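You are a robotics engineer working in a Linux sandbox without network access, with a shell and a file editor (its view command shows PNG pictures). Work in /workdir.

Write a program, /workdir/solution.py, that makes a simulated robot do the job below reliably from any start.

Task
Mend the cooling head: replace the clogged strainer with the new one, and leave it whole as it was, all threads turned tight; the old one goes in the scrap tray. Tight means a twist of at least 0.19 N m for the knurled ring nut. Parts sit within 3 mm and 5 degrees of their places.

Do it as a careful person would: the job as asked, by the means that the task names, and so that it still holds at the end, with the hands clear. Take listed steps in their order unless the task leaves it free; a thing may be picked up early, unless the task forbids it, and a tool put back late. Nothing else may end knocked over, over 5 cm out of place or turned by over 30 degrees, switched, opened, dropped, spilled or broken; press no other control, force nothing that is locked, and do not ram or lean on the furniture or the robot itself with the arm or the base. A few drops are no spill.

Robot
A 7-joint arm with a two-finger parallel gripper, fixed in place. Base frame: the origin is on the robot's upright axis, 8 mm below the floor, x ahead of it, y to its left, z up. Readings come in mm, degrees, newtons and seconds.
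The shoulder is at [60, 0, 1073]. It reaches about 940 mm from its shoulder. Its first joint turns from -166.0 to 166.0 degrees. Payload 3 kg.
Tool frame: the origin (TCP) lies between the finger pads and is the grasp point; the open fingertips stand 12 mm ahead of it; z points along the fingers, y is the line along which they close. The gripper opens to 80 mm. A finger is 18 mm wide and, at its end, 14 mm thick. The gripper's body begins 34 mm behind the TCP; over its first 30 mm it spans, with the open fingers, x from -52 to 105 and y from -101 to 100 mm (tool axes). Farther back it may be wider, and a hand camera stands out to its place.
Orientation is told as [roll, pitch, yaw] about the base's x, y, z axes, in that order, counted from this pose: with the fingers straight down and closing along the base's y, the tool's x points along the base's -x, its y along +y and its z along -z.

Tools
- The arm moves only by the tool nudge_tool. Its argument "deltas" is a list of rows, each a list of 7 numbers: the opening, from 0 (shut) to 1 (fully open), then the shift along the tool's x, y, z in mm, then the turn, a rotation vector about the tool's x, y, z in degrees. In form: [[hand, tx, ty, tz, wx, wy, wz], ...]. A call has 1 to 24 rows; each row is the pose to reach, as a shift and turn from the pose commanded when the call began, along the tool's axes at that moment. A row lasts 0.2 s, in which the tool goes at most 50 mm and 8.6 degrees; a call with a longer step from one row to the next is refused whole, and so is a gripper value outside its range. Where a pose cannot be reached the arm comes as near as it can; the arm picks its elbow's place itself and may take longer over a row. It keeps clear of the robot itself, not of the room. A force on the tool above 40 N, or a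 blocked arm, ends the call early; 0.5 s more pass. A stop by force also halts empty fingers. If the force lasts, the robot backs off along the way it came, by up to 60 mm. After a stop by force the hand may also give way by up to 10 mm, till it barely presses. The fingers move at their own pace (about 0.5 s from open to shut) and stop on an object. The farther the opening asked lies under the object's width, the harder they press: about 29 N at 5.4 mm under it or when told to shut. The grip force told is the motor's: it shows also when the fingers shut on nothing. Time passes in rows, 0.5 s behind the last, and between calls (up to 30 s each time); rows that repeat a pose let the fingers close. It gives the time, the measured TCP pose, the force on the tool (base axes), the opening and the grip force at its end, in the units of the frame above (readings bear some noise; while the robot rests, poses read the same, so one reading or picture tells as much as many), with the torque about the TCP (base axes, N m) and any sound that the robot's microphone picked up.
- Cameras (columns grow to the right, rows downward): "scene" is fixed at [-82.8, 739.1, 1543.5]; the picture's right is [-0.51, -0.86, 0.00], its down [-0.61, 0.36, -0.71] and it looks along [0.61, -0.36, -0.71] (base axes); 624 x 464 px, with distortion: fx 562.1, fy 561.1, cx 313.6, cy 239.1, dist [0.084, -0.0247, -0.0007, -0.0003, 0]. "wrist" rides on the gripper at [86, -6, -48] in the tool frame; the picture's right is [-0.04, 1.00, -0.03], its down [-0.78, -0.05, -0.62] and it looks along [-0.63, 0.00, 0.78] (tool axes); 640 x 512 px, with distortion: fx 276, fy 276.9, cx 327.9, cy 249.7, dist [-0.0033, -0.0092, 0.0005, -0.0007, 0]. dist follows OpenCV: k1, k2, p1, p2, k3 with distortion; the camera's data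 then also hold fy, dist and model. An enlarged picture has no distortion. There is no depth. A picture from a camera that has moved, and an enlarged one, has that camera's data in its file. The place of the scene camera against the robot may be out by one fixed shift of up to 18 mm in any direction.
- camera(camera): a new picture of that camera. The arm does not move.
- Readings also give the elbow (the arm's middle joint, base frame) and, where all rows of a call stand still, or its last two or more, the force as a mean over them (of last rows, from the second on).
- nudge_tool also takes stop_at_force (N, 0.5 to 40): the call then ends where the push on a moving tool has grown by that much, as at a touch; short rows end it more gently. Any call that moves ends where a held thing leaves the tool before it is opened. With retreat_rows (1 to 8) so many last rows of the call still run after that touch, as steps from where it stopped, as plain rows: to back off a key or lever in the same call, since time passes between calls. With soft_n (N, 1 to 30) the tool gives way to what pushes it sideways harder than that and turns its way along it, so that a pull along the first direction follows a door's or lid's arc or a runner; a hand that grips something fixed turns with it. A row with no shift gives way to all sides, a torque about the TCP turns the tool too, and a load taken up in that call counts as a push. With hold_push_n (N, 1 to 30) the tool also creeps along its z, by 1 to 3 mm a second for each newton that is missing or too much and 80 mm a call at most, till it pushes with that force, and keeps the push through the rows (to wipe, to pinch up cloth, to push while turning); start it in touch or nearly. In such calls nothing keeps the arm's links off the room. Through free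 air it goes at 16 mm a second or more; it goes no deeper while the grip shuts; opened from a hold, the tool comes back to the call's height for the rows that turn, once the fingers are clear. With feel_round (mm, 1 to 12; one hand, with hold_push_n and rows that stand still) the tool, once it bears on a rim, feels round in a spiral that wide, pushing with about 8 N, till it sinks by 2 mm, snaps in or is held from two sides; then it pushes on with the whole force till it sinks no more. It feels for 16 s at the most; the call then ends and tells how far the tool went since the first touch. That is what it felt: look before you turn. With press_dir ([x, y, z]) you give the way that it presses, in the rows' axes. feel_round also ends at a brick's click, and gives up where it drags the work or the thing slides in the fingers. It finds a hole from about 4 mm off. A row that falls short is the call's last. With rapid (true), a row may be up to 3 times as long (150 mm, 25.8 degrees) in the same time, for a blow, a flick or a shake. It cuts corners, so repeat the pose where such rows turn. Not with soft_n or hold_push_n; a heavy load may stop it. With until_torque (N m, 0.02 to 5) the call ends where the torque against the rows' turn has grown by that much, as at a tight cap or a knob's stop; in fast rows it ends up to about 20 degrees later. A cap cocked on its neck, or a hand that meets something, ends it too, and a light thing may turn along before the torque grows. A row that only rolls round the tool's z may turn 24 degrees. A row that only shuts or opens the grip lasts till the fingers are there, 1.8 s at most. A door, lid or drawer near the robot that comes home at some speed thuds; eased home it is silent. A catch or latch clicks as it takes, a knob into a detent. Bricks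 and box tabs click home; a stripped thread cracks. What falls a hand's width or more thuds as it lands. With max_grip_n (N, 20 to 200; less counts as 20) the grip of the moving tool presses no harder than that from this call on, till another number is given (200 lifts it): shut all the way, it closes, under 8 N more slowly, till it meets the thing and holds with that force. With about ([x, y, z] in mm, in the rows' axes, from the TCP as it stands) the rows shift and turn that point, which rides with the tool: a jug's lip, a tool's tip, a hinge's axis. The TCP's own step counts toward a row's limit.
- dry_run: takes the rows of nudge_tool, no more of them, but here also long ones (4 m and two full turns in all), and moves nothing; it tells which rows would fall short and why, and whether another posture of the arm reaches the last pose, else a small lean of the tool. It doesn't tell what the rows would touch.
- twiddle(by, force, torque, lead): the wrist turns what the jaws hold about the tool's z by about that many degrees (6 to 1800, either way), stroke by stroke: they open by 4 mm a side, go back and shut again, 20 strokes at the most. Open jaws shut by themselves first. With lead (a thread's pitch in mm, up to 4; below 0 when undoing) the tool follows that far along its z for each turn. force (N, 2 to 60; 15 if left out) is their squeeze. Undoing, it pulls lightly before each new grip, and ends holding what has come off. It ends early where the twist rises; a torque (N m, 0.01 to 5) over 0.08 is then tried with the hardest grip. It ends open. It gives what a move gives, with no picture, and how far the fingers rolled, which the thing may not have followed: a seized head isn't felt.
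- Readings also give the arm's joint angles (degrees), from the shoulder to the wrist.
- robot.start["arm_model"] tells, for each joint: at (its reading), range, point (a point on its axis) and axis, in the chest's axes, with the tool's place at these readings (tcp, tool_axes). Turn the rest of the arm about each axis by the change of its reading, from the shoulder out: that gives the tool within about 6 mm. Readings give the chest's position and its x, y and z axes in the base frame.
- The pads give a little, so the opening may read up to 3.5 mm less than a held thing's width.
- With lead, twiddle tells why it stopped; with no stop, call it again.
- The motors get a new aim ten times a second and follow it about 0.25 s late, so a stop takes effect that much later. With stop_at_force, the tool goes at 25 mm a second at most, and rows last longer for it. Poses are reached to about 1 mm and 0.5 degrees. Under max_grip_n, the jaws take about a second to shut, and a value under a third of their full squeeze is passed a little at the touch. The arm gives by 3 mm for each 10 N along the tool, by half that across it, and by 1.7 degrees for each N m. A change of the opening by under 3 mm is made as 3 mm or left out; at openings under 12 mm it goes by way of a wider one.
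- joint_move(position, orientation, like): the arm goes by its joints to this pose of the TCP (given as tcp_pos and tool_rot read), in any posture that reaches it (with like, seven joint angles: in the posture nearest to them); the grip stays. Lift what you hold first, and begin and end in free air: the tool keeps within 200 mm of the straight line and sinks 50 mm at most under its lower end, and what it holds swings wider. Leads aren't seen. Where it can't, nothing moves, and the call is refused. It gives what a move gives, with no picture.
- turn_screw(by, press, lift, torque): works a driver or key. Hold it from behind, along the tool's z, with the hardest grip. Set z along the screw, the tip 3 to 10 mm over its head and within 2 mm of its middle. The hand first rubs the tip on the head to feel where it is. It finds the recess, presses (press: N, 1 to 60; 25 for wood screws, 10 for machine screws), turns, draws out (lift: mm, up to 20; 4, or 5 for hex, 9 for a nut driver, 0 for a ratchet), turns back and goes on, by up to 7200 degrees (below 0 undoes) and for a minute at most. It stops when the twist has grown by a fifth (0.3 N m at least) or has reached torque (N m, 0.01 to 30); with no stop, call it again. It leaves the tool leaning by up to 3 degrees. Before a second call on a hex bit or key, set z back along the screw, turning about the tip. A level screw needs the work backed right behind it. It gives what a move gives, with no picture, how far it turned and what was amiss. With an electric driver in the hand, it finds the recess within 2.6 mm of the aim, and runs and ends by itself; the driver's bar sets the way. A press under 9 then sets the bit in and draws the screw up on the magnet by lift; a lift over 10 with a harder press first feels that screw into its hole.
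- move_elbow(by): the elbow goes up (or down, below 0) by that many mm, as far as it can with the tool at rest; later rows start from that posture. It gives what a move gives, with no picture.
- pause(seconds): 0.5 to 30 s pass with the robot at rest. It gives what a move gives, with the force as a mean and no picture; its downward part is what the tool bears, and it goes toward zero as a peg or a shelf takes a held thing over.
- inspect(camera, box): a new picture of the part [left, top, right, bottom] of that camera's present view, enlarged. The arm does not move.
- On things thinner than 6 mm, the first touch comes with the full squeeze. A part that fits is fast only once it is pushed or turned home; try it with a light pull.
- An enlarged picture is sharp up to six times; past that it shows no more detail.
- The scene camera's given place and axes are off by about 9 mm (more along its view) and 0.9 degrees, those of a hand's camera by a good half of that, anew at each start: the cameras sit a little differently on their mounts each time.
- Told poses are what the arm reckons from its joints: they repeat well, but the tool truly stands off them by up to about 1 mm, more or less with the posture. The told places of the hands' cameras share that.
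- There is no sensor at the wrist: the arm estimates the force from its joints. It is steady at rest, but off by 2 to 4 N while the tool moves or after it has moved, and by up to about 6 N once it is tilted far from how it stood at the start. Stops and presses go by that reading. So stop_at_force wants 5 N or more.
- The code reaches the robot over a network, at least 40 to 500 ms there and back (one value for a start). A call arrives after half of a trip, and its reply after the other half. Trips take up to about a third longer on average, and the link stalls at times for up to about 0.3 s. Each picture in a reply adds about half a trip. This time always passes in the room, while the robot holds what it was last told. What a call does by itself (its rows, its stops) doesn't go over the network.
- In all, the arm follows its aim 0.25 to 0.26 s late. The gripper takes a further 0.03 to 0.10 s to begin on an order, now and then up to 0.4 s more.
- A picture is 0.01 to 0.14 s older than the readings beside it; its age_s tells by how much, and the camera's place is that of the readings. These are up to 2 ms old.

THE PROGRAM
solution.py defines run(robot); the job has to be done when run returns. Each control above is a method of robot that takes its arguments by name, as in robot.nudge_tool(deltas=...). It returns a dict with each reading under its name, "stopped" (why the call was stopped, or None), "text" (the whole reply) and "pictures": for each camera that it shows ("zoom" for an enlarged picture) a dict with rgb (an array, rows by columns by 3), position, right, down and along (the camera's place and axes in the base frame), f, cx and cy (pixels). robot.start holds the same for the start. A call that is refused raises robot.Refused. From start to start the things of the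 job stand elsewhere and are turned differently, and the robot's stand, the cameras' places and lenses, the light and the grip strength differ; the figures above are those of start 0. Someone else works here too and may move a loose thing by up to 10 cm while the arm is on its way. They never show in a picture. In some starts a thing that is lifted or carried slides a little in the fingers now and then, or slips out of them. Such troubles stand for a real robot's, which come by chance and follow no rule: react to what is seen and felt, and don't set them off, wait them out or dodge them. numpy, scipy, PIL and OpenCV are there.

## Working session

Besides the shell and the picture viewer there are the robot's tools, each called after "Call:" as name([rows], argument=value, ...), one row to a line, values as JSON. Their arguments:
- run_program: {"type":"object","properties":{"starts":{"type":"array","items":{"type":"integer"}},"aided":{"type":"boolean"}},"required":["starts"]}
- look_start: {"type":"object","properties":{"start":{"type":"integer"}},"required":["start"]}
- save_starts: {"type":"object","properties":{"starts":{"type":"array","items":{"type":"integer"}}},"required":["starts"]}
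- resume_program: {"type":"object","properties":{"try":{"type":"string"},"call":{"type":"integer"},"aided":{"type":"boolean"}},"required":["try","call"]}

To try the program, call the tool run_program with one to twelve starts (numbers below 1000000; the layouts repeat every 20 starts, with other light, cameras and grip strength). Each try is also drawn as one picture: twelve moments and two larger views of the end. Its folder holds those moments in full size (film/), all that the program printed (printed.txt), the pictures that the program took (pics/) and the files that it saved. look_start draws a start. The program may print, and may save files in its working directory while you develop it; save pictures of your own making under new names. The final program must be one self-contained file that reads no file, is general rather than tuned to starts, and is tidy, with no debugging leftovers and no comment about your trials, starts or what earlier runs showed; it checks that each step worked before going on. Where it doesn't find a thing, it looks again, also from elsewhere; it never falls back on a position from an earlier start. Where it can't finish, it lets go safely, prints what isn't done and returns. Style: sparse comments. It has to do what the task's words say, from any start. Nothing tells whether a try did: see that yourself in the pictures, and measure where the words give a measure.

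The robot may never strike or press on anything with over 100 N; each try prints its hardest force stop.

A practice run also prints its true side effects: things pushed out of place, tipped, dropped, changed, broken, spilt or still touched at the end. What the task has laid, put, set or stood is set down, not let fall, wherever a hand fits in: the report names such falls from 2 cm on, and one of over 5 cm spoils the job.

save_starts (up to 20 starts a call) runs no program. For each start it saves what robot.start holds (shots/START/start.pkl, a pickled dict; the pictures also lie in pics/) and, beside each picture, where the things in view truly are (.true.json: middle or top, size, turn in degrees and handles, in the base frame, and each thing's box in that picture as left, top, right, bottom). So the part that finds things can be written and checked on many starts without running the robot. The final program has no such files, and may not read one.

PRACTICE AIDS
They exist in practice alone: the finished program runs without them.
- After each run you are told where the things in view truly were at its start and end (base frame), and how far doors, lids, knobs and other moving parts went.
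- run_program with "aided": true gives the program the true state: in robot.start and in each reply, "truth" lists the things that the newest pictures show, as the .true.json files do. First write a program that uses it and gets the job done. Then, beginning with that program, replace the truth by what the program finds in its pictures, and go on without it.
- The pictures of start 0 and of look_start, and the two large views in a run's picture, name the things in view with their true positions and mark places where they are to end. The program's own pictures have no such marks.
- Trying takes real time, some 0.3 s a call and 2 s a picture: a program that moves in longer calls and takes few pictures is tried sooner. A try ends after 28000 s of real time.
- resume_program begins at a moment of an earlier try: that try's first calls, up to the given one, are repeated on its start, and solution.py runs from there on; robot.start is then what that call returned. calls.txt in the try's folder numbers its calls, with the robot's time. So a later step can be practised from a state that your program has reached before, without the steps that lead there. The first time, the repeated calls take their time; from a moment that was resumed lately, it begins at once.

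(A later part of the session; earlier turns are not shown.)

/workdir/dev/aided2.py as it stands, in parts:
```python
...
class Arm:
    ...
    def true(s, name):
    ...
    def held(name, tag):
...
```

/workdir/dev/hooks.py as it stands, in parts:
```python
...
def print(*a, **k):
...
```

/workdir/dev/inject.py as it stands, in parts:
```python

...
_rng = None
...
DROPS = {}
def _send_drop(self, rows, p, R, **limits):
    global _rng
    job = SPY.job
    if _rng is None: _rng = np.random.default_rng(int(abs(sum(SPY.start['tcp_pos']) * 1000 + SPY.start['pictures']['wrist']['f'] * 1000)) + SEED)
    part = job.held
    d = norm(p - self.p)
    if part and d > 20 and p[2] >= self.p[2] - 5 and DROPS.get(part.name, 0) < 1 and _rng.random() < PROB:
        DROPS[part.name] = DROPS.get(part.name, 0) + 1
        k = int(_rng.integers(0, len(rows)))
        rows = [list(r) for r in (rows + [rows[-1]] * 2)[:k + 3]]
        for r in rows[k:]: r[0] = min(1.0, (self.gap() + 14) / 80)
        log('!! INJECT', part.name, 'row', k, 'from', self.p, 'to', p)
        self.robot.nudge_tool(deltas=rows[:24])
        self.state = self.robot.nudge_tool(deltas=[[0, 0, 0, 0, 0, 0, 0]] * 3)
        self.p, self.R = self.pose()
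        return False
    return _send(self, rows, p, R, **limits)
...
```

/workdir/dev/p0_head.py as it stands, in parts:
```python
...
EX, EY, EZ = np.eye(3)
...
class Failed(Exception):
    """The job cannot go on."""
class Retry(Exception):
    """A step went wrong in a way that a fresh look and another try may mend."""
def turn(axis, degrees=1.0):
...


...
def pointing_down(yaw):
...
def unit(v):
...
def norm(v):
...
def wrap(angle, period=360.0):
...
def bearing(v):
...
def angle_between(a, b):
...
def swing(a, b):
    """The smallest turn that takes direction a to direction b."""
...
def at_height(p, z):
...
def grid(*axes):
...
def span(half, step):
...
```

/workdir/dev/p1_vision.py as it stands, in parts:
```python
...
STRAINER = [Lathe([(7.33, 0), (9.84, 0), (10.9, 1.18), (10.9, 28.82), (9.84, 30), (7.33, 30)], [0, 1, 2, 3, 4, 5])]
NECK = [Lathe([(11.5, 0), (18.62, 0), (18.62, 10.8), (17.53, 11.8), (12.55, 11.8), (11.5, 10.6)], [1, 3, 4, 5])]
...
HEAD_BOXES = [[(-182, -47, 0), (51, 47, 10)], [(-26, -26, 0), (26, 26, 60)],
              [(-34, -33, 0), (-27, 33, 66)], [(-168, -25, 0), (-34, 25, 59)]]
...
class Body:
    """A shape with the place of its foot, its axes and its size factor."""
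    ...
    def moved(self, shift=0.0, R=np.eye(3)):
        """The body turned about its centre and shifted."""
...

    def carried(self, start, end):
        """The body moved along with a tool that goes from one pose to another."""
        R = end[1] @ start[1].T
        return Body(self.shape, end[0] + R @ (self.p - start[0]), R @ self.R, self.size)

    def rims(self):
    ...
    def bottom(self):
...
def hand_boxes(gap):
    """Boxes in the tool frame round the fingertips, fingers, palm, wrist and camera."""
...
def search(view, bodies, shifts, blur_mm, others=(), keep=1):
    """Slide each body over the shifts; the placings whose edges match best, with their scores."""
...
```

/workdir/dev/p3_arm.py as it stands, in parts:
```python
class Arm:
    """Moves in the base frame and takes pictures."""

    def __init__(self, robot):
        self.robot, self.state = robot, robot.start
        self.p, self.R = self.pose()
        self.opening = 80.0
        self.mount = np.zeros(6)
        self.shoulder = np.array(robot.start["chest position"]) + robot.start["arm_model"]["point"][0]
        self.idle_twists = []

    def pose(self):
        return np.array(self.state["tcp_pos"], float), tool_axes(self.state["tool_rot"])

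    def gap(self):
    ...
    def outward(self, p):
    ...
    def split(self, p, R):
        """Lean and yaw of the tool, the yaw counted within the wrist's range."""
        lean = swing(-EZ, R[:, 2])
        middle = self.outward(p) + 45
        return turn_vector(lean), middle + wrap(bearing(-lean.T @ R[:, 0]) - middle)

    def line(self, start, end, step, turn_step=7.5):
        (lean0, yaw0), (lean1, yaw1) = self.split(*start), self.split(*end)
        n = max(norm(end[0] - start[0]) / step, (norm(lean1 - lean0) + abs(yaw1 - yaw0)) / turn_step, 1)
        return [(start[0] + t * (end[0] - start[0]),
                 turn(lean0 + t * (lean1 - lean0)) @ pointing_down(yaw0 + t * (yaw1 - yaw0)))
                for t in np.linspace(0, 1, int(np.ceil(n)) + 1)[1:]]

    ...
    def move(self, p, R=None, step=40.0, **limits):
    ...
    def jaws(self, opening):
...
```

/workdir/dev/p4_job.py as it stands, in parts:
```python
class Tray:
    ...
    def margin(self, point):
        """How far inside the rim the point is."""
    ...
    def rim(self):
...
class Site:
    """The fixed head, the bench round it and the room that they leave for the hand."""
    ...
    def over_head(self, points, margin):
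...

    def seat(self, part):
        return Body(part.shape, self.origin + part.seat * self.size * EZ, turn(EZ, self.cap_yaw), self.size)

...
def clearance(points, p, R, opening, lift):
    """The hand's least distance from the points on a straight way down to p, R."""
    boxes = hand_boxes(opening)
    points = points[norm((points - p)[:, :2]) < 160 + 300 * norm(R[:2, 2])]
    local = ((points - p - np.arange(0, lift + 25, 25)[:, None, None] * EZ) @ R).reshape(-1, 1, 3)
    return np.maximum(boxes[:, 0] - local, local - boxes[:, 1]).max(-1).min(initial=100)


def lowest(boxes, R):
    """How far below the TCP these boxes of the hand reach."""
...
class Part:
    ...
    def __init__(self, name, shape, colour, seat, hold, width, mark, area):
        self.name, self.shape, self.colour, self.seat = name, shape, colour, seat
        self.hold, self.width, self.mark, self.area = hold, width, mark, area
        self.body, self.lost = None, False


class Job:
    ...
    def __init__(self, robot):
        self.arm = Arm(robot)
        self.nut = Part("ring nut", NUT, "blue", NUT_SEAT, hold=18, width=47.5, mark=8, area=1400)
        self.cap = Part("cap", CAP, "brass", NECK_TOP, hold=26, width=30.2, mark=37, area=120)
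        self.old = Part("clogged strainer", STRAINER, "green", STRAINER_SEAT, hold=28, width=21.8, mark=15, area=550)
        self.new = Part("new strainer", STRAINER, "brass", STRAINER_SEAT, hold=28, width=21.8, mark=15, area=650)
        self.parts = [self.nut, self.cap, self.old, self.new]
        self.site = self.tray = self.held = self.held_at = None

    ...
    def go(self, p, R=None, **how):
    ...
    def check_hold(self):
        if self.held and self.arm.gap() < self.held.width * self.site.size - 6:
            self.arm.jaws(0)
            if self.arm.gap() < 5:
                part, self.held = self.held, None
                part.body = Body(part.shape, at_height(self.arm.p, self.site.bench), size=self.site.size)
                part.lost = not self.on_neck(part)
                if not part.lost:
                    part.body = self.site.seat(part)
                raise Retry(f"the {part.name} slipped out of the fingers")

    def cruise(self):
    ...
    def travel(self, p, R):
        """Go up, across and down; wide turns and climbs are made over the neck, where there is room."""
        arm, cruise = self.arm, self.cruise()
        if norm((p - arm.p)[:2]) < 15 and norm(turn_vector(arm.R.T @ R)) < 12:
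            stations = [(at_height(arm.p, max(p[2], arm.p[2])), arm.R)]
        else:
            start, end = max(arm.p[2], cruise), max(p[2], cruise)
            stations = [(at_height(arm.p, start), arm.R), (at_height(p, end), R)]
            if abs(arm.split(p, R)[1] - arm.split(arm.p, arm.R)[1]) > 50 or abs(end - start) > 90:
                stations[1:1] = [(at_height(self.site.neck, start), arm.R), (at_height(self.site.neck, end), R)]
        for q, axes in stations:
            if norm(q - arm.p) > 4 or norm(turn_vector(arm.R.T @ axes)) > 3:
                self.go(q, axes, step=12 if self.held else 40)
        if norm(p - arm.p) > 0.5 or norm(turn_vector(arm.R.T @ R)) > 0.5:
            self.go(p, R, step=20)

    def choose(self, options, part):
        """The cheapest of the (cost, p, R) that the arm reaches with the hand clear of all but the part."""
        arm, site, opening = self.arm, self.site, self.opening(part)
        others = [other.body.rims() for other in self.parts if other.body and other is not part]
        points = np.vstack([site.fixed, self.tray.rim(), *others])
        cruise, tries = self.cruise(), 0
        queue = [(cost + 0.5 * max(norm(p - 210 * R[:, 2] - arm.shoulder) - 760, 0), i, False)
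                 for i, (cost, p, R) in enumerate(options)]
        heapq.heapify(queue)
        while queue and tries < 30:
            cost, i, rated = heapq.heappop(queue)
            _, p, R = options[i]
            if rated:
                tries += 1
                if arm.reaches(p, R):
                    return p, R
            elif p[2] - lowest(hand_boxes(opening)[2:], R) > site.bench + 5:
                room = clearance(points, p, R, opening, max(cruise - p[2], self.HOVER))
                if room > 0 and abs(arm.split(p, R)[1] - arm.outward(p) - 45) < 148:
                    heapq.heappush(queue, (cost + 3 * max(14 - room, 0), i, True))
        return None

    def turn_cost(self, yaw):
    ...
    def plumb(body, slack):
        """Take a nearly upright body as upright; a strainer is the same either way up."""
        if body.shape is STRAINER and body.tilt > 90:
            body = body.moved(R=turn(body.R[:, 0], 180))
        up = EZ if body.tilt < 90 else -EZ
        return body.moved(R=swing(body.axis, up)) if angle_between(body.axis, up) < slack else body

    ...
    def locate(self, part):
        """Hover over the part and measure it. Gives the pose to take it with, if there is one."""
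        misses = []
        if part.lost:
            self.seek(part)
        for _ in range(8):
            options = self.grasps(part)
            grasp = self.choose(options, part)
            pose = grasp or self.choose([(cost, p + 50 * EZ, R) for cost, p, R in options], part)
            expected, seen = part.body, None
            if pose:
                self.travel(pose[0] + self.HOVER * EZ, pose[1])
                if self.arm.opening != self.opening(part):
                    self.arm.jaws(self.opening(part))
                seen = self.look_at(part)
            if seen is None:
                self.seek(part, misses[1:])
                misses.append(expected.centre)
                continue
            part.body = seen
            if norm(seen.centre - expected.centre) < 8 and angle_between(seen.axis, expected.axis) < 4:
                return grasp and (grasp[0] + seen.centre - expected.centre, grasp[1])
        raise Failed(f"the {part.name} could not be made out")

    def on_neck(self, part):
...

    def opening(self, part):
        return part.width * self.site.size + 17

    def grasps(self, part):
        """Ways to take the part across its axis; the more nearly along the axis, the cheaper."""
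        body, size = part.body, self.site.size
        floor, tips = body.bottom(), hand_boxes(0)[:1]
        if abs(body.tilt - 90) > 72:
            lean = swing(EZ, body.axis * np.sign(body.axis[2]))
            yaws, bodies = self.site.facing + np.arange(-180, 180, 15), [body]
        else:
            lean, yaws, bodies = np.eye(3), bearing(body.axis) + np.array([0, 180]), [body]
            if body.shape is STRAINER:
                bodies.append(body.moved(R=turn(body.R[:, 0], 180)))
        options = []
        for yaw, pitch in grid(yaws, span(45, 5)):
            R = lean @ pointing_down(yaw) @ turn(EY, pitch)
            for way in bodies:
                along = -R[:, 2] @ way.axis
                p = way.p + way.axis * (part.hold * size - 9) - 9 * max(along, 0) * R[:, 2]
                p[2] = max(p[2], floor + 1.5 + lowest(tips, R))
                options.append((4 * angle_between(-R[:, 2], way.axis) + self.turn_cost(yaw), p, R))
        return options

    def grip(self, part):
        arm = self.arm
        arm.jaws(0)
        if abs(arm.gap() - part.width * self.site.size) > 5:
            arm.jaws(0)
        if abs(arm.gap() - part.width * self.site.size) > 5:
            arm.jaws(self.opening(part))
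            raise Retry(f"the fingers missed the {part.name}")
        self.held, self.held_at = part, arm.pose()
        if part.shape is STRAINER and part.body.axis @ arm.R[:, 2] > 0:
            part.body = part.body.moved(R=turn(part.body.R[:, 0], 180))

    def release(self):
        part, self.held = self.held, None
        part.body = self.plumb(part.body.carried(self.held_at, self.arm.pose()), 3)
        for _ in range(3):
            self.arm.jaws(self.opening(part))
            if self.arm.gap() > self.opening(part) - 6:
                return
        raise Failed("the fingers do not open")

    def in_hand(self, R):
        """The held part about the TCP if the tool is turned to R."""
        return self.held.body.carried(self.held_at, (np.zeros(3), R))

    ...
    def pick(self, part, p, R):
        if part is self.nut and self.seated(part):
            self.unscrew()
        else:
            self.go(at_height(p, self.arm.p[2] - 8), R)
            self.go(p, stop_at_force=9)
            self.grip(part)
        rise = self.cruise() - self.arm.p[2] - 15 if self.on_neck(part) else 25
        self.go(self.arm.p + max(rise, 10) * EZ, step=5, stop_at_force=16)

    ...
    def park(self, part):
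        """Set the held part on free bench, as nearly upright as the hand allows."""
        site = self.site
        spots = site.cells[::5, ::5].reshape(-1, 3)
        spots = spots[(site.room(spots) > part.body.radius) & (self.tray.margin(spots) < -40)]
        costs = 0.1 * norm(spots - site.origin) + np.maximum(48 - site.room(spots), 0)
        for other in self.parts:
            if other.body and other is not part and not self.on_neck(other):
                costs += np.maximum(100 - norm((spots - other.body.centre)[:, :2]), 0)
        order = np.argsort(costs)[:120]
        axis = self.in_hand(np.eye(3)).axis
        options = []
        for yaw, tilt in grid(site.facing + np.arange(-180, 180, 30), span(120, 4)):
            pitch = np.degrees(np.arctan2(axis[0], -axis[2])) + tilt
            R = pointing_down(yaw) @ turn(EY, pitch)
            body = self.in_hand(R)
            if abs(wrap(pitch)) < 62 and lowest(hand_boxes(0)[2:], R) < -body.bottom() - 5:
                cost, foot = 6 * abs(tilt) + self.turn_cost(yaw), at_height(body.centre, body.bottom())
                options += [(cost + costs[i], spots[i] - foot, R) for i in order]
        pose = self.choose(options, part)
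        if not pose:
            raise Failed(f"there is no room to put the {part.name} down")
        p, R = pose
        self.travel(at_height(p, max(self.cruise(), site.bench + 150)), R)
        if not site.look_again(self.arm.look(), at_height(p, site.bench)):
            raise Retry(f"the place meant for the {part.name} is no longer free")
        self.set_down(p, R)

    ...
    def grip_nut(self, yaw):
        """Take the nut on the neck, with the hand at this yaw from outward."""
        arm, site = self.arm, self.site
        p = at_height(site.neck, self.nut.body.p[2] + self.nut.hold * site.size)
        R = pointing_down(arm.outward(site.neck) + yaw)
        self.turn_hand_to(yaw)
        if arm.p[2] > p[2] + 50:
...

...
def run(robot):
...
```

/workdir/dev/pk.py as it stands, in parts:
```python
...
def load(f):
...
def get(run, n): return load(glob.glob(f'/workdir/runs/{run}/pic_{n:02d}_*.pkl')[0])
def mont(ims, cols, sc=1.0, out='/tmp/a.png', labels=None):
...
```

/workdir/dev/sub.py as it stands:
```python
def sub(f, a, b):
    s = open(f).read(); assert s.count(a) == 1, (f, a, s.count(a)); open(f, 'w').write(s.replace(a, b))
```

View /tmp/a.png

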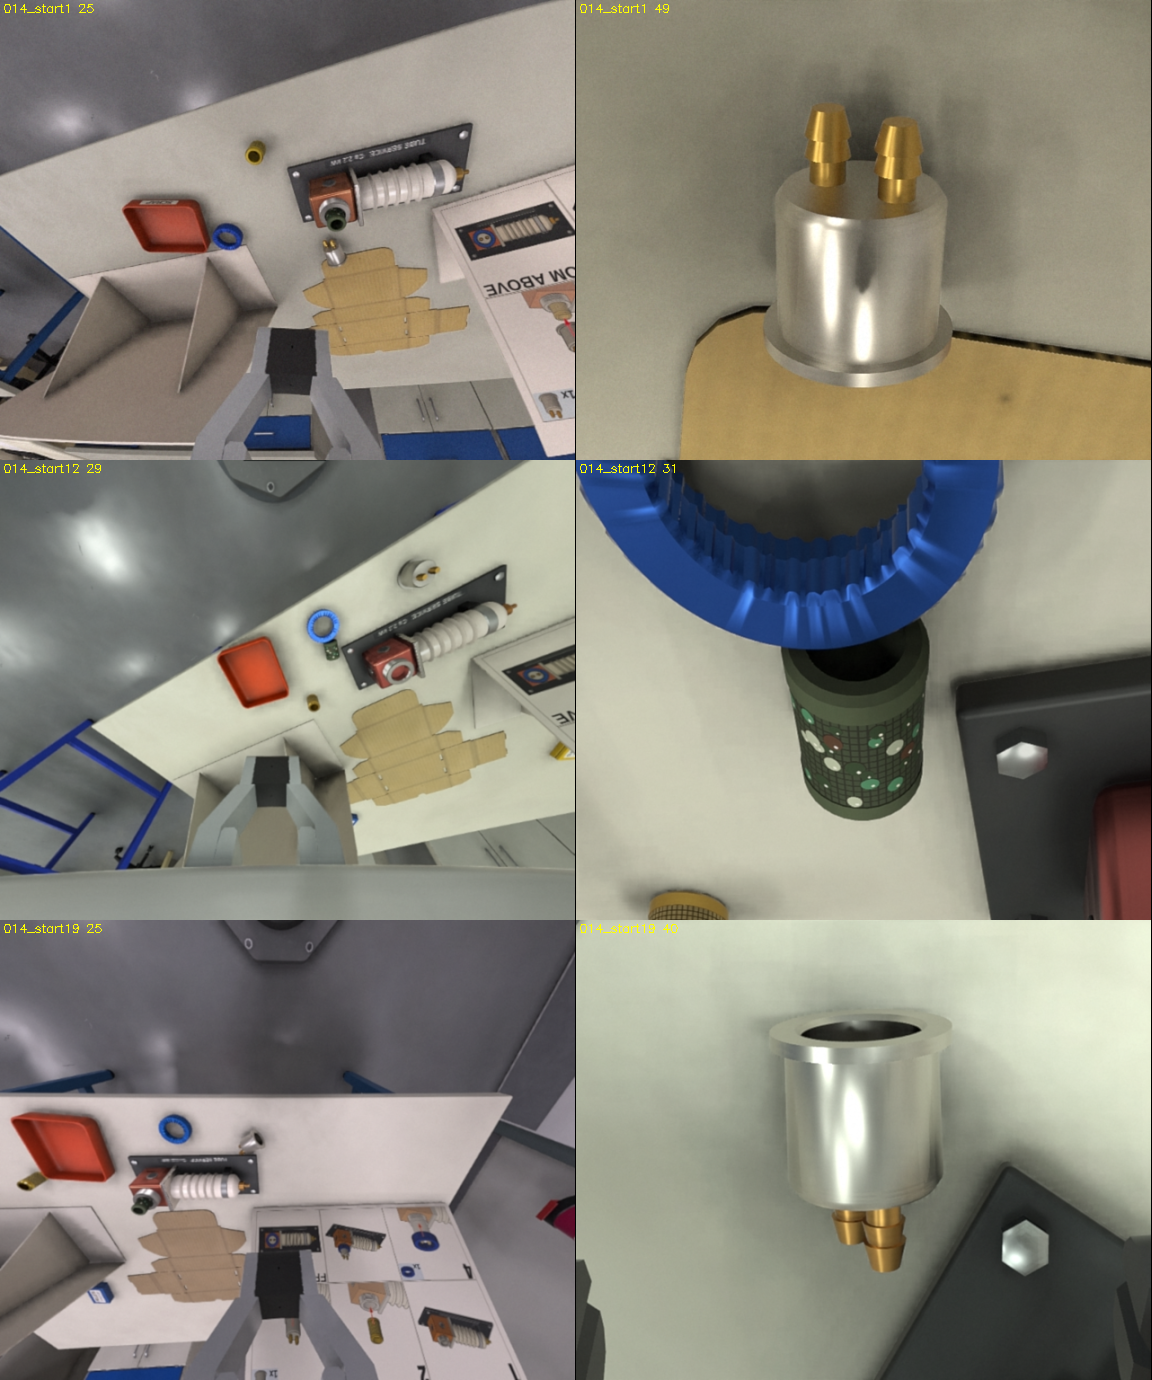

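```bash
cd /workdir; cat > dev/drops.py <<'E'
import sys, glob, re, pickle, numpy as np
np.set_printoptions(precision=0, suppress=True, legacy='1.25')
for d in sorted(sum((glob.glob(f'/workdir/runs/{a}*/') for a in sys.argv[1:]), [])):
    try: s = pickle.load(open(d + 'site.pkl', 'rb'))
    except Exception: continue
    R = s['R']; sign = -np.sign((s['origin'] - [60, 0, 0]) @ R[:, 1])
    loc = lambda p: (np.array(p) - s['origin']) @ R * [1, sign, 1]
    L = open(d + 'log.txt').read().split('\n'); last = None
    for i, l in enumerate(L):
        m = re.search(r'#\d+ (\S+) t \S+ p (\[.*?\])', l)
        if m and 'check_hold' not in m[1]: last = eval(m[2]); who = m[1]
        m = re.search(r'!! Trying again: the (.*) slipped', l)
        if m:
            key = {'cap': 'water', 'ring nut': 'knurl', 'new strainer': 'new s', 'clogged strainer': 'clogg'}[m[1]]
            end = next((x for x in (re.search(rf"\('{key}', (\[.*?\]), (\S+), (\S+?)\)", k) for k in L[i:]) if x), None)
            print(d.split('/')[-2], m[1], who[-34:], 'tcp', loc(last), '->', end and (loc(eval(end[1])), end[3]))
E
python3 dev/drops.py 013 014; grep -h -A4 INJECT runs/014_start6/log.txt | cut -c1-210 | sed 's/bring\///'
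```

```text
013_start1 cap bring/mount/travel tcp [-30.  42. 139.] -> (array([-53., 109.,  23.]), '0')
013_start18 new strainer bring/park/travel tcp [ 14.  16. 131.] -> (array([-127.,   91.,   11.]), '90')
013_start18 ring nut bring/pick tcp [ 69. 104.  45.] -> (array([ 65., 105.,   7.]), '0')
013_start18 ring nut bring/mount/travel tcp [ 65. 105. 130.] -> (array([ 66., 105.,   7.]), '0')
013_start18 ring nut bring/pick tcp [ 66. 105.  44.] -> (array([ 70., 104.,   7.]), '0')
013_start8 ring nut bring/park/travel tcp [103.  69. 160.] -> (array([92., 59.,  8.]), '0')
014_start1 cap bring/park/travel/_send_drop tcp [ 41.  22. 142.] -> (array([  17., -112.,   17.]), '96')
014_start1 new strainer bring/park/travel/_send_drop tcp [85. 84. 57.] -> (array([76., 53., 13.]), '90')
014_start12 clogged strainer bring/scrap/travel/_send_drop tcp [169.  68. 144.] -> (array([70., 58., 11.]), '90')
014_start19 cap bring/park/travel/_send_drop tcp [-217.   93.  149.] -> (array([-167.,   75.,   16.]), '96')
014_start3 new strainer bring/pick/_send_drop tcp [ 83. -63.  53.] -> (array([ 84., -63.,  15.]), '0')
014_start3 cap bring/mount/travel/_send_drop tcp [-54. 104.  95.] -> (array([-54., 104.,  22.]), '0')
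014_start3 ring nut bring/mount/travel/_send_drop tcp [ 77. 102.  79.] -> (array([ 78., 101.,   7.]), '0')
014_start6 ring nut bring/park/travel/_send_drop tcp [115. -15. 162.] -> (array([123.,  -4.,   7.]), '0')
014_start9 cap bring/park/travel/_send_drop tcp [-43.  17. 141.] -> (array([ 437.,  338., -704.]), '96')
!! INJECT ring nut row 4 from [525.74 538.51 809.92] to [525.74 538.51 865.09]
  #81 pick/_send_drop t 149.1 p [526.1, 538.1, 841.8] rot [-0.1, 0.0, -138.8] F [-0.7, -0.5, 0.5] Tz -0.28 gap 60.9 0.0 q7 -156.6 
  #82 pick/_send_drop t 150.9 p [525.9, 538.4, 841.8] rot [-0.1, 0.0, -138.8] F [-0.8, -0.7, 0.4] Tz -0.25 gap 19.9 31.5 q7 -156.6 
  #83 pick/check_hold/jaws/_send_drop t 152.6 p [525.9, 538.4, 841.8] rot [-0.1, 0.0, -138.8] F [-0.8, -0.7, 0.4] Tz -0.25 gap 19.9 31.1 q7 -156.6 
!! Trying again: the arm was stopped on its way.
```

```bash
cd /workdir/dev; cat devlib.py; grep -h "joints allow" -r ../shots/0/* 2>/dev/null | head -2; python3 - <<'E'
import pickle
s=pickle.load(open('/workdir/shots/0/start.pkl','rb'))
print(s['arm_model']['range'], s['joint angles'])
print([k for k in s])
E
ls ../runs/014_start19/film | head -20
```

```text
import sys; sys.path.insert(0, '/workdir/dev')
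from pk import *
for _f in ('p0_head', 'p1_vision', 'p2_colour', 'p3_arm'): exec(open(f'/workdir/dev/{_f}.py').read())
np.set_printoptions(precision=2, suppress=True, linewidth=200, legacy='1.25')
def view(d, mount=None):
    s = d['state']
    if d.get('camera') == 'scene' or 'scene' in d['file']: return View(d)
    if mount is None: mount = d.get('mount', np.zeros(6))
    return View(d, np.array(mount), (np.array(s['tcp_pos']), tool_axes(s['tool_rot']), s['finger_gap']))
def draw(v, bodies, others=()):
    im = v.rgb.copy()
    for b in bodies:
        pts, _ = b.edges(v, [o for o in bodies if o is not b] + list(others), step=1.0)
        for u in v.project(pts): cv2.circle(im, tuple(int(round(c * 16)) for c in u), 16, (0, 255, 0), -1, cv2.LINE_AA, 4)
    return im
[[-164.0, 164.0], [-99.0, 99.0], [-164.0, 164.0], [6.0, 174.0], [-164.0, 164.0], [-33.0, 179.0], [-209.0, 119.0]] [-5.9, -35.1, -0.9, 156.3, -0.6, 58.8, -6.3]
['stopped', 'text', 'time', 'tcp_pos', 'tool_rot', 'contact_force', 'wrist_torque', 'finger_gap', 'grasp_force', 'joint angles', 'elbow', 'chest position', 'chest axes', 'pictures', 'arm_model']
00_0s.png
01_14s.png
02_40s.png
03_59s.png
04_77s.png
05_93s.png
06_119s.png
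07_144s.png
08_172s.png
09_227s.png
10_297s.png
11_347s.png
```

View /workdir/runs/014_start19/film.png

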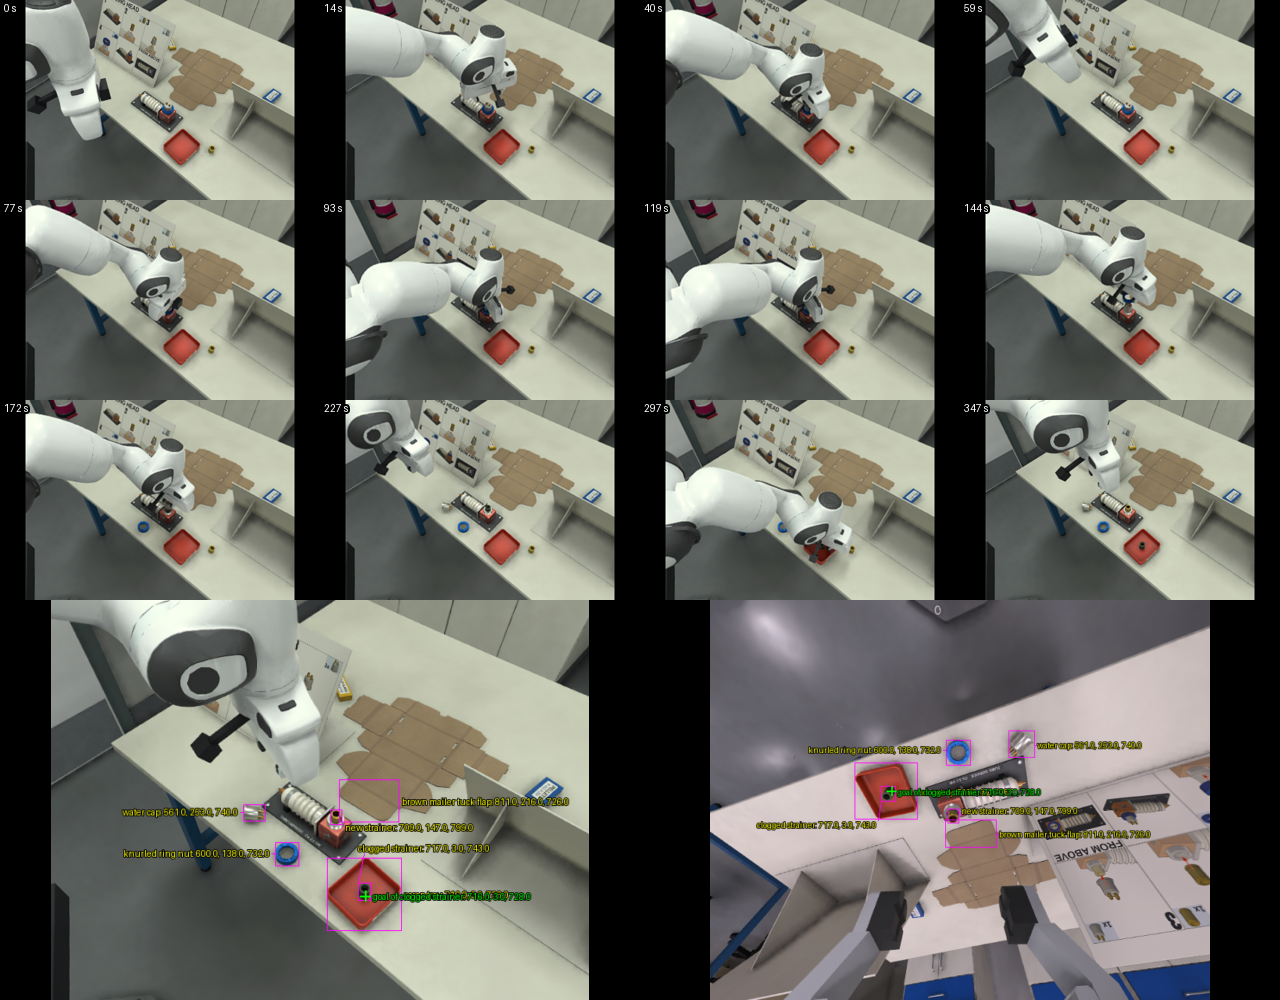

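```bash
cd /workdir/dev; cat > t_mc.py <<'E'
from devlib import *
exec(open('p4_job.py').read())
import re, multiprocessing as mp
def mkjob(run):
    d=f'/workdir/runs/{run}/'
    s=Site.__new__(Site); s.__dict__.update(pickle.load(open(d+'site.pkl','rb')))
    s.socket=Body(NECK, s.neck-11.8*s.size*EZ, size=s.size)
    class R: start=pickle.load(open('/workdir/shots/0/start.pkl','rb'))
    j=Job(R); j.site=s
    m=re.search(r'> find <tray \[(.*?)\] \[(.*?)\]', open(d+'log.txt').read())
    for f in sorted(glob.glob(d+'pic_*camera.pkl')):
        t=true(pickle.load(open(f,'rb')),'scrap tray')
        if t: break
    j.tray=Tray(np.array(m[1].split(),float), t['yaw'], np.array([55,50.]))
    j.arm.reaches=lambda p,R: norm(p-210*R[:,2]-j.arm.shoulder)<800
    j.old.body=s.seat(j.old)
    return j
def drop(j, part, rng):
    s=j.site
    pts=np.vstack([s.fixed,j.tray.rim()])
    for _ in range(1000):
        a=rng.uniform(0,360); way=turn(EZ,a)@EX
        tilt={'ring nut':rng.choice([0,180]),'cap':96.5}.get(part.name,90)
        head=a+90+rng.normal(0,45)
        b=Body(part.shape,[0,0,0],turn(EZ,head)@turn(EY,tilt),s.size)
        c=s.origin+way*rng.uniform(45,190)
        z=s.bench+(10.5*s.size if s.over_head(c,0) else 3.5 if j.tray.margin(c)>0 else 0)
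        b=b.moved(at_height(c,z)-at_height(b.centre,b.bottom()))
        if (c-s.origin)@turn(EZ,s.facing)@EX<-135: continue
        r=b.rims()
        if norm(r[:,None]-pts[(norm(pts-c)<70)&(pts[:,2]>z+1)]).min(initial=99)>4.5 and not (s.over_head(r,0)&(r[:,2]<s.bench+10)).any() and not ((norm((pts-c)[:,:2])<25)&(pts[:,2]>z+70)).any(): return b
def test(run):
    j=mkjob(run); rng=np.random.default_rng(1); out=[]
    for part in (j.nut,j.cap,j.new):
        for _ in range(N):
            part.body=drop(j,part,rng)
            g=j.choose(j.grasps(part),part)
            s=j.site; sign=-np.sign((s.origin-[60,0,0])@s.R[:,1])
            out.append((part.name,(part.body.centre-s.origin)@s.R*[1,sign,1],part.body.axis@s.R*[1,sign,1],g is not None))
        part.body=None
    return out
N=20
if __name__=='__main__':
    runs=[d.split('/')[-1] for d in sorted(glob.glob('/workdir/runs/013*'))]
    with mp.Pool(8) as P: res=sum(P.map(test,runs),[])
    ims=[]
    for name in ('ring nut','cap','new strainer'):
        im=np.full((512,640,3),255,np.uint8); f=lambda p:(int(320+1.2*p[0]),int(256+1.2*p[1]))
        for b in HEAD_BOXES: cv2.rectangle(im,f(b[0]),f(b[1]),(0,0,0))
        r=[x for x in res if x[0]==name]; print(name,np.mean([x[3] for x in r]))
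        for _,c,a,ok in r: cv2.line(im,f(c-8*a),f(c+8*a),(0,160,0) if ok else (255,0,0),3)
        ims.append(im)
    mont(ims,3,0.8)
E
nproc; time OMP_NUM_THREADS=1 python3 t_mc.py
```

```text
2
ring nut 0.8125
cap 0.3541666666666667
new strainer 0.45
real	3m10.646s
user	4m58.882s
sys	1m9.012s
```

View /tmp/a.png

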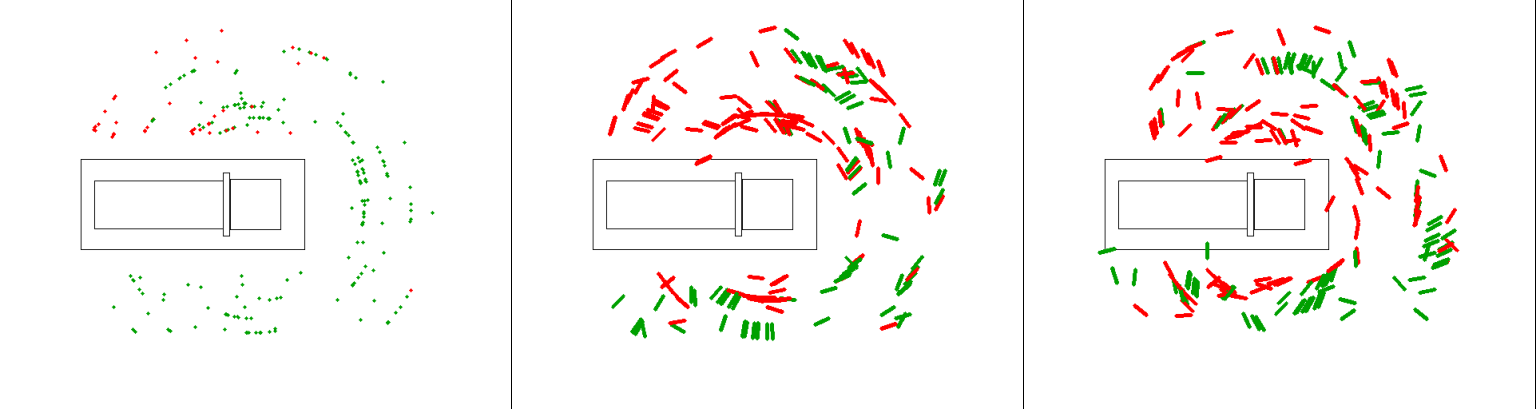

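```bash
cd /workdir/dev; cp p4_job.py p4_job_v1.py; python3 - <<'E'
from sub import sub
f='p4_job.py'
sub(f, '''        if self.held and self.arm.gap() < self.held.width * self.site.size - 6:
            self.arm.jaws(0)
            if self.arm.gap() < 5:
                part, self.held = self.held, None
                part.body = Body(part.shape, at_height(self.arm.p, self.site.bench), size=self.site.size)
                part.lost = not self.on_neck(part)
                if not part.lost:
                    part.body = self.site.seat(part)
                raise Retry(f"the {part.name} slipped out of the fingers")
''', '''        """Notice a slip; whatever the fingers have closed on instead is set down before they open."""
        arm, site, part = self.arm, self.site, self.held
        if not part or arm.gap() > self.least_gap:
            return
        self.held = None
        arm.jaws(0)
        if arm.gap() > 4:
            arm.move(at_height(arm.p, site.bench + 12), step=2, stop_at_force=7)
        arm.jaws(part.width + 20)
        part.body = Body(part.shape, at_height(arm.p, site.bench), size=site.size)
        part.lost = not self.on_neck(part)
        if not part.lost:
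            part.body = site.seat(part)
        raise Retry(f"the {part.name} slipped out of the fingers")
''')
sub(f, 'self.site = self.tray = self.held = self.held_at = None', 'self.site = self.tray = self.held = self.held_at = self.least_gap = None')
sub(f, 'step=12 if self.held else 40', 'step=20 if self.held else 40')
sub(f, '''        arm, site, opening = self.arm, self.site, self.opening(part)
''', '''        arm, site = self.arm, self.site
''')
sub(f, '''            elif p[2] - lowest(hand_boxes(opening)[2:], R) > site.bench + 5:
                room = clearance(points, p, R, opening, max(cruise - p[2], self.HOVER))
                if room > 0 and abs(arm.split(p, R)[1] - arm.outward(p) - 45) < 148:
''', '''            elif p[2] - lowest(hand_boxes(0)[2:], R) > site.bench + 5 and arm.wrist_allows(p, R):
                room = clearance(points, p, R, self.opening(part, R), max(cruise - p[2], self.HOVER))
                if room > 0:
''')
sub('p3_arm.py', '''    def line(self''', '''    def wrist_allows(self, p, R):
        return abs(self.split(p, R)[1] - self.outward(p) - self.MID_YAW) < 152

    def line(self''')
sub('p3_arm.py', 'middle = self.outward(p) + 45', 'middle = self.outward(p) + self.MID_YAW')
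sub('p3_arm.py', '''takes pictures."""

''', '''takes pictures."""

    MID_YAW = 45.0

''')
sub(f, '''                if self.arm.opening != self.opening(part):
                    self.arm.jaws(self.opening(part))
''', '''                if abs(self.arm.gap() - self.opening(part, pose[1])) > 2:
                    self.arm.jaws(self.opening(part, pose[1]))
''')
sub(f, '''    def opening(self, part):
        return part.width * self.site.size + 17
''', '''    def opening(self, part, R):
        """The opening that leaves the fingers clear of the part, with the tool turned to R."""
        return (self.arm.gap() if self.held else np.ptp(part.body.rims() @ R[:, 1])) + 11
''')
a=open(f).read(); i=a.index('    def grasps(self'); j=a.index('    def in_hand(self')
a=a[:i]+'''    def grasps(self, part):
        """Ways to take the part; best is square across its axis, coming from its top."""
        body, size = part.body, self.site.size
        rims, tips = body.rims(), hand_boxes(0)[:1]
        upright = abs(body.tilt - 90) > 72
        lean = swing(EZ, body.axis * np.sign(body.axis[2])) if upright else np.eye(3)
        ways = [body, body.flipped()] if body.shape is STRAINER and not upright else [body]
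        options = []
        for skew, pitch in grid(range(-180, 180, 15), span(45, 5)):
            yaw = skew + (self.site.facing if upright else bearing(body.axis))
            R = lean @ pointing_down(yaw) @ turn(EY, pitch)
            across = rims @ R[:, 1]
            cost = self.turn_cost(yaw) + 0.1 * abs(pitch) + (0 if upright else 3 * abs(wrap(skew, 90)))
            for way in ways:
                p = way.p + way.axis * (part.hold * size - 9) - 9 * max(-R[:, 2] @ way.axis, 0) * R[:, 2]
                p += ((across.min() + across.max()) / 2 - p @ R[:, 1]) * R[:, 1]
                p[2] = max(p[2], rims[:, 2].min() + 1.5 + lowest(tips, R))
                options.append((cost + 4 * angle_between(-R[:, 2], way.axis), p, R))
                if HIGH and not upright:
                    options.append((options[-1][0] + 100, at_height(p, body.centre[2] + 9), R))
        return options

    def grip(self, part):
        arm, body, width = self.arm, part.body, part.width * self.site.size
        breadth = np.ptp(body.rims() @ arm.R[:, 1])
        self.least_gap = min(width, breadth) - 5
        arm.jaws(0)
        if arm.gap() > breadth + 4:
            arm.jaws(0)
        if not self.least_gap < arm.gap() < breadth + 4:
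            arm.jaws(self.opening(part, arm.R))
            raise Retry(f"the fingers missed the {part.name}")
        if arm.gap() < width + 3 < breadth:
            body = body.moved(R=swing(body.axis, body.axis - body.axis @ arm.R[:, 1] * arm.R[:, 1]))
        part.body = body.flipped() if part.shape is STRAINER and body.axis @ arm.R[:, 2] > 0 else body
        self.held, self.held_at = part, arm.pose()

    def release(self):
        part, opening = self.held, self.opening(self.held, self.arm.R)
        part.body = self.plumb(part.body.carried(self.held_at, self.arm.pose()), 3)
        self.held = None
        for _ in range(3):
            self.arm.jaws(opening)
            if self.arm.gap() > opening - 4:
                return
        raise Failed("the fingers do not open")

'''+a[j:]
open(f,'w').write(a)
sub(f, '''            body = body.moved(R=turn(body.R[:, 0], 180))
        up =''', '''            body = body.flipped()
        up =''')
sub('p1_vision.py', '''    def carried(self''', '''    def flipped(self):
        return self.moved(R=turn(self.R[:, 0], 180))

    def carried(self''')
sub('t_mc.py', 'rng=np.random.default_rng(1)', 'rng=np.random.default_rng(int(run[9:]))')
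sub('t_mc.py', 'for part in (j.nut,j.cap,j.new):', 'for part in (j.cap,j.new):')
sub('t_mc.py', "('ring nut','cap','new strainer')", "('cap','new strainer')")
sub('t_mc.py', "mont(ims,3,0.8)", "mont(ims,2,1)")
sub('t_mc.py', 'N=20', 'N=8; HIGH=int(sys.argv[1])')
sub('t_mc.py', 'Pool(8)', 'Pool(2)')
sub(f, '''    local = ((points - p - np.arange(0, lift + 25, 25)[:, None, None] * EZ) @ R).reshape(-1, 1, 3)
    return np.maximum(boxes[:, 0] - local, local - boxes[:, 1]).max(-1).min(initial=100)
''', '''    local = ((points - p - np.arange(0, lift + 25, 25)[:, None, None] * EZ) @ R).reshape(-1, 3).T.copy()
    return min(np.maximum(low - local, local - high).max(0).min(initial=100) for low, high in boxes[..., None])
''')
E
time OMP_NUM_THREADS=1 python3 t_mc.py 0;  time OMP_NUM_THREADS=1 python3 t_mc.py 1
```

```text
cap 0.9270833333333334
new strainer 0.9166666666666666
cap 0.9479166666666666
new strainer 0.9583333333333334
real	0m19.160s
user	0m35.773s
sys	0m0.182s

real	0m22.066s
user	0m41.268s
sys	0m0.162s
```

View /tmp/a.png

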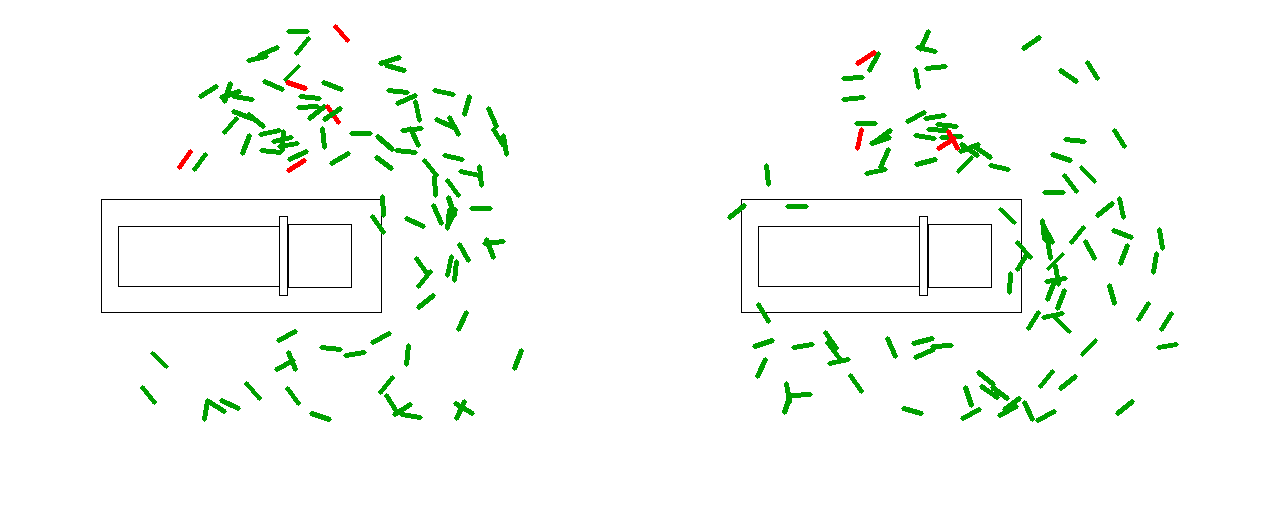

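```bash
cd /workdir/dev; python3 - <<'E'
from sub import sub
f='p4_job.py'
sub(f, 'if HIGH and not upright:', 'if not upright:')
sub(f, '''            for way in ways:
                p = way.p''', '''            cost += 150 * sum(np.trace(R.T @ tried) > 2.95 for tried in part.tried)
            for way in ways:
                p = way.p''')
sub(f, 'self.body, self.lost = None, False', 'self.body, self.lost, self.tried = None, False, []')
sub(f, '''            self.go(at_height(p, self.arm.p[2] - 8), R)
            self.go(p, stop_at_force=9)
            self.grip(part)
''', '''            part.tried.append(R)
            self.go(at_height(p, self.arm.p[2] - 8), R)
            self.go(p, stop_at_force=9)
            self.grip(part)
            part.tried.clear()
''')
sub(f, 'np.maximum(100 - norm((spots', 'np.maximum(85 - norm((spots')
sub(f, '''        axis = self.in_hand(np.eye(3)).axis
        options = []
        for yaw, tilt in grid(site.facing + np.arange(-180, 180, 30), span(120, 4)):
            pitch = np.degrees(np.arctan2(axis[0], -axis[2])) + tilt
            R = pointing_down(yaw) @ turn(EY, pitch)
            body = self.in_hand(R)
            if abs(wrap(pitch)) < 62 and lowest(hand_boxes(0)[2:], R) < -body.bottom() - 5:
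                cost, foot = 6 * abs(tilt) + self.turn_cost(yaw), at_height(body.centre, body.bottom())
                options += [(cost + costs[i], spots[i] - foot, R) for i in order]
''', '''        spots, costs = spots[order], costs[order]
        axis = self.in_hand(np.eye(3)).axis
        upright_pitch = np.degrees(np.arctan2(axis[0], -axis[2]))
        rights_itself = np.degrees(np.arctan2(2 * part.body.radius, part.body.height)) - 6
        options = []
        for yaw, pitch in grid(site.facing + np.arange(-180, 180, 30), wrap(upright_pitch, 3) + span(60, 3)):
            R = pointing_down(yaw) @ turn(EY, pitch)
            body = self.in_hand(R)
            foot = at_height(body.centre, body.bottom())
            if lowest(hand_boxes(0)[2:], R) > -foot[2] - 5:
                continue
            if body.tilt < rights_itself:
                posture = 6 * body.tilt
            else:
                posture = 400 + 6 * abs(body.tilt - 93) + 0.2 * abs(pitch) - 60 * site.away(spots) @ body.axis
            options += [(cost, spot - foot, R) for cost, spot in zip(costs + posture + self.turn_cost(yaw), spots)]
''')
sub(f, '"""Set the held part on free bench, as nearly upright as the hand allows."""', '"""Set the held part on free bench: upright if the hand allows it, else lying ready for a better grip."""')
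sub(f, '''    def seat(self, part):''', '''    def away(self, points):
        """The directions from the head's middle line to points on the bench."""
        along = np.clip((points - self.origin) @ self.R[:, :1], HEAD_BOXES[0][0][0], 0)
        return unit(points - self.origin - along * self.R[:, 0])

    def seat(self, part):''')
sub('inject.py', '''        self.state = self.robot.nudge_tool(deltas=[[0, 0, 0, 0, 0, 0, 0]] * 3)
''', '''        self.state = self.robot.nudge_tool(deltas=[[0, 0, 0, 0, 0, 0, 0]] * 3)
        if self.gap() > job.least_gap: DROPS[part.name] -= 1
''')
E
grep -n "opening(" p4_job.py; ./build hooks.py inject.py
```

```text
193:                room = clearance(points, p, R, self.opening(part, R), max(cruise - p[2], self.HOVER))
378:                if abs(self.arm.gap() - self.opening(part, pose[1])) > 2:
379:                    self.arm.jaws(self.opening(part, pose[1]))
407:    def opening(self, part, R):
442:            arm.jaws(self.opening(part, arm.R))
450:        part, opening = self.held, self.opening(self.held, self.arm.R)
```

```bash
cd /workdir; for r in 013_start1 013_start18 013_start8; do grep -B2 "slipped" runs/$r/log.txt | grep -v slipped | sed -E 's/.*(#[0-9]+).*gap/\1 gap/' | cut -c1-200; done
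```

```text
#166 gap 0.0 21.5 q7 -9.1 ['heard: thud', 'stopped in row 3: the held thing left the tool; the commanded pose is now the measured one']
#167 gap 0.0 21.5 q7 -9.0 
#162 gap 0.0 28.2 q7 4.8 ['stopped in row 4: the held thing left the tool; the commanded pose is now the measured one']
#163 gap 0.0 28.2 q7 4.9 
--
#263 gap 0.0 25.5 q7 3.3 ['stopped in row 5: the held thing left the tool; the commanded pose is now the measured one']
#264 gap 0.0 25.8 q7 3.3 
--
#276 gap 0.0 25.6 q7 0.6 ['stopped in row 4: the held thing left the tool; the commanded pose is now the measured one']
#277 gap 0.0 25.8 q7 0.6 
--
#286 gap 0.0 25.1 q7 2.7 ['stopped in row 5: the held thing left the tool; the commanded pose is now the measured one']
#287 gap 0.0 25.3 q7 2.7 
#89 gap 0.0 33.2 q7 -51.4 ['heard: thud', 'stopped in row 5: the held thing left the tool; the commanded pose is now the measured one']
#90 gap 0.0 32.9 q7 -51.2 
```

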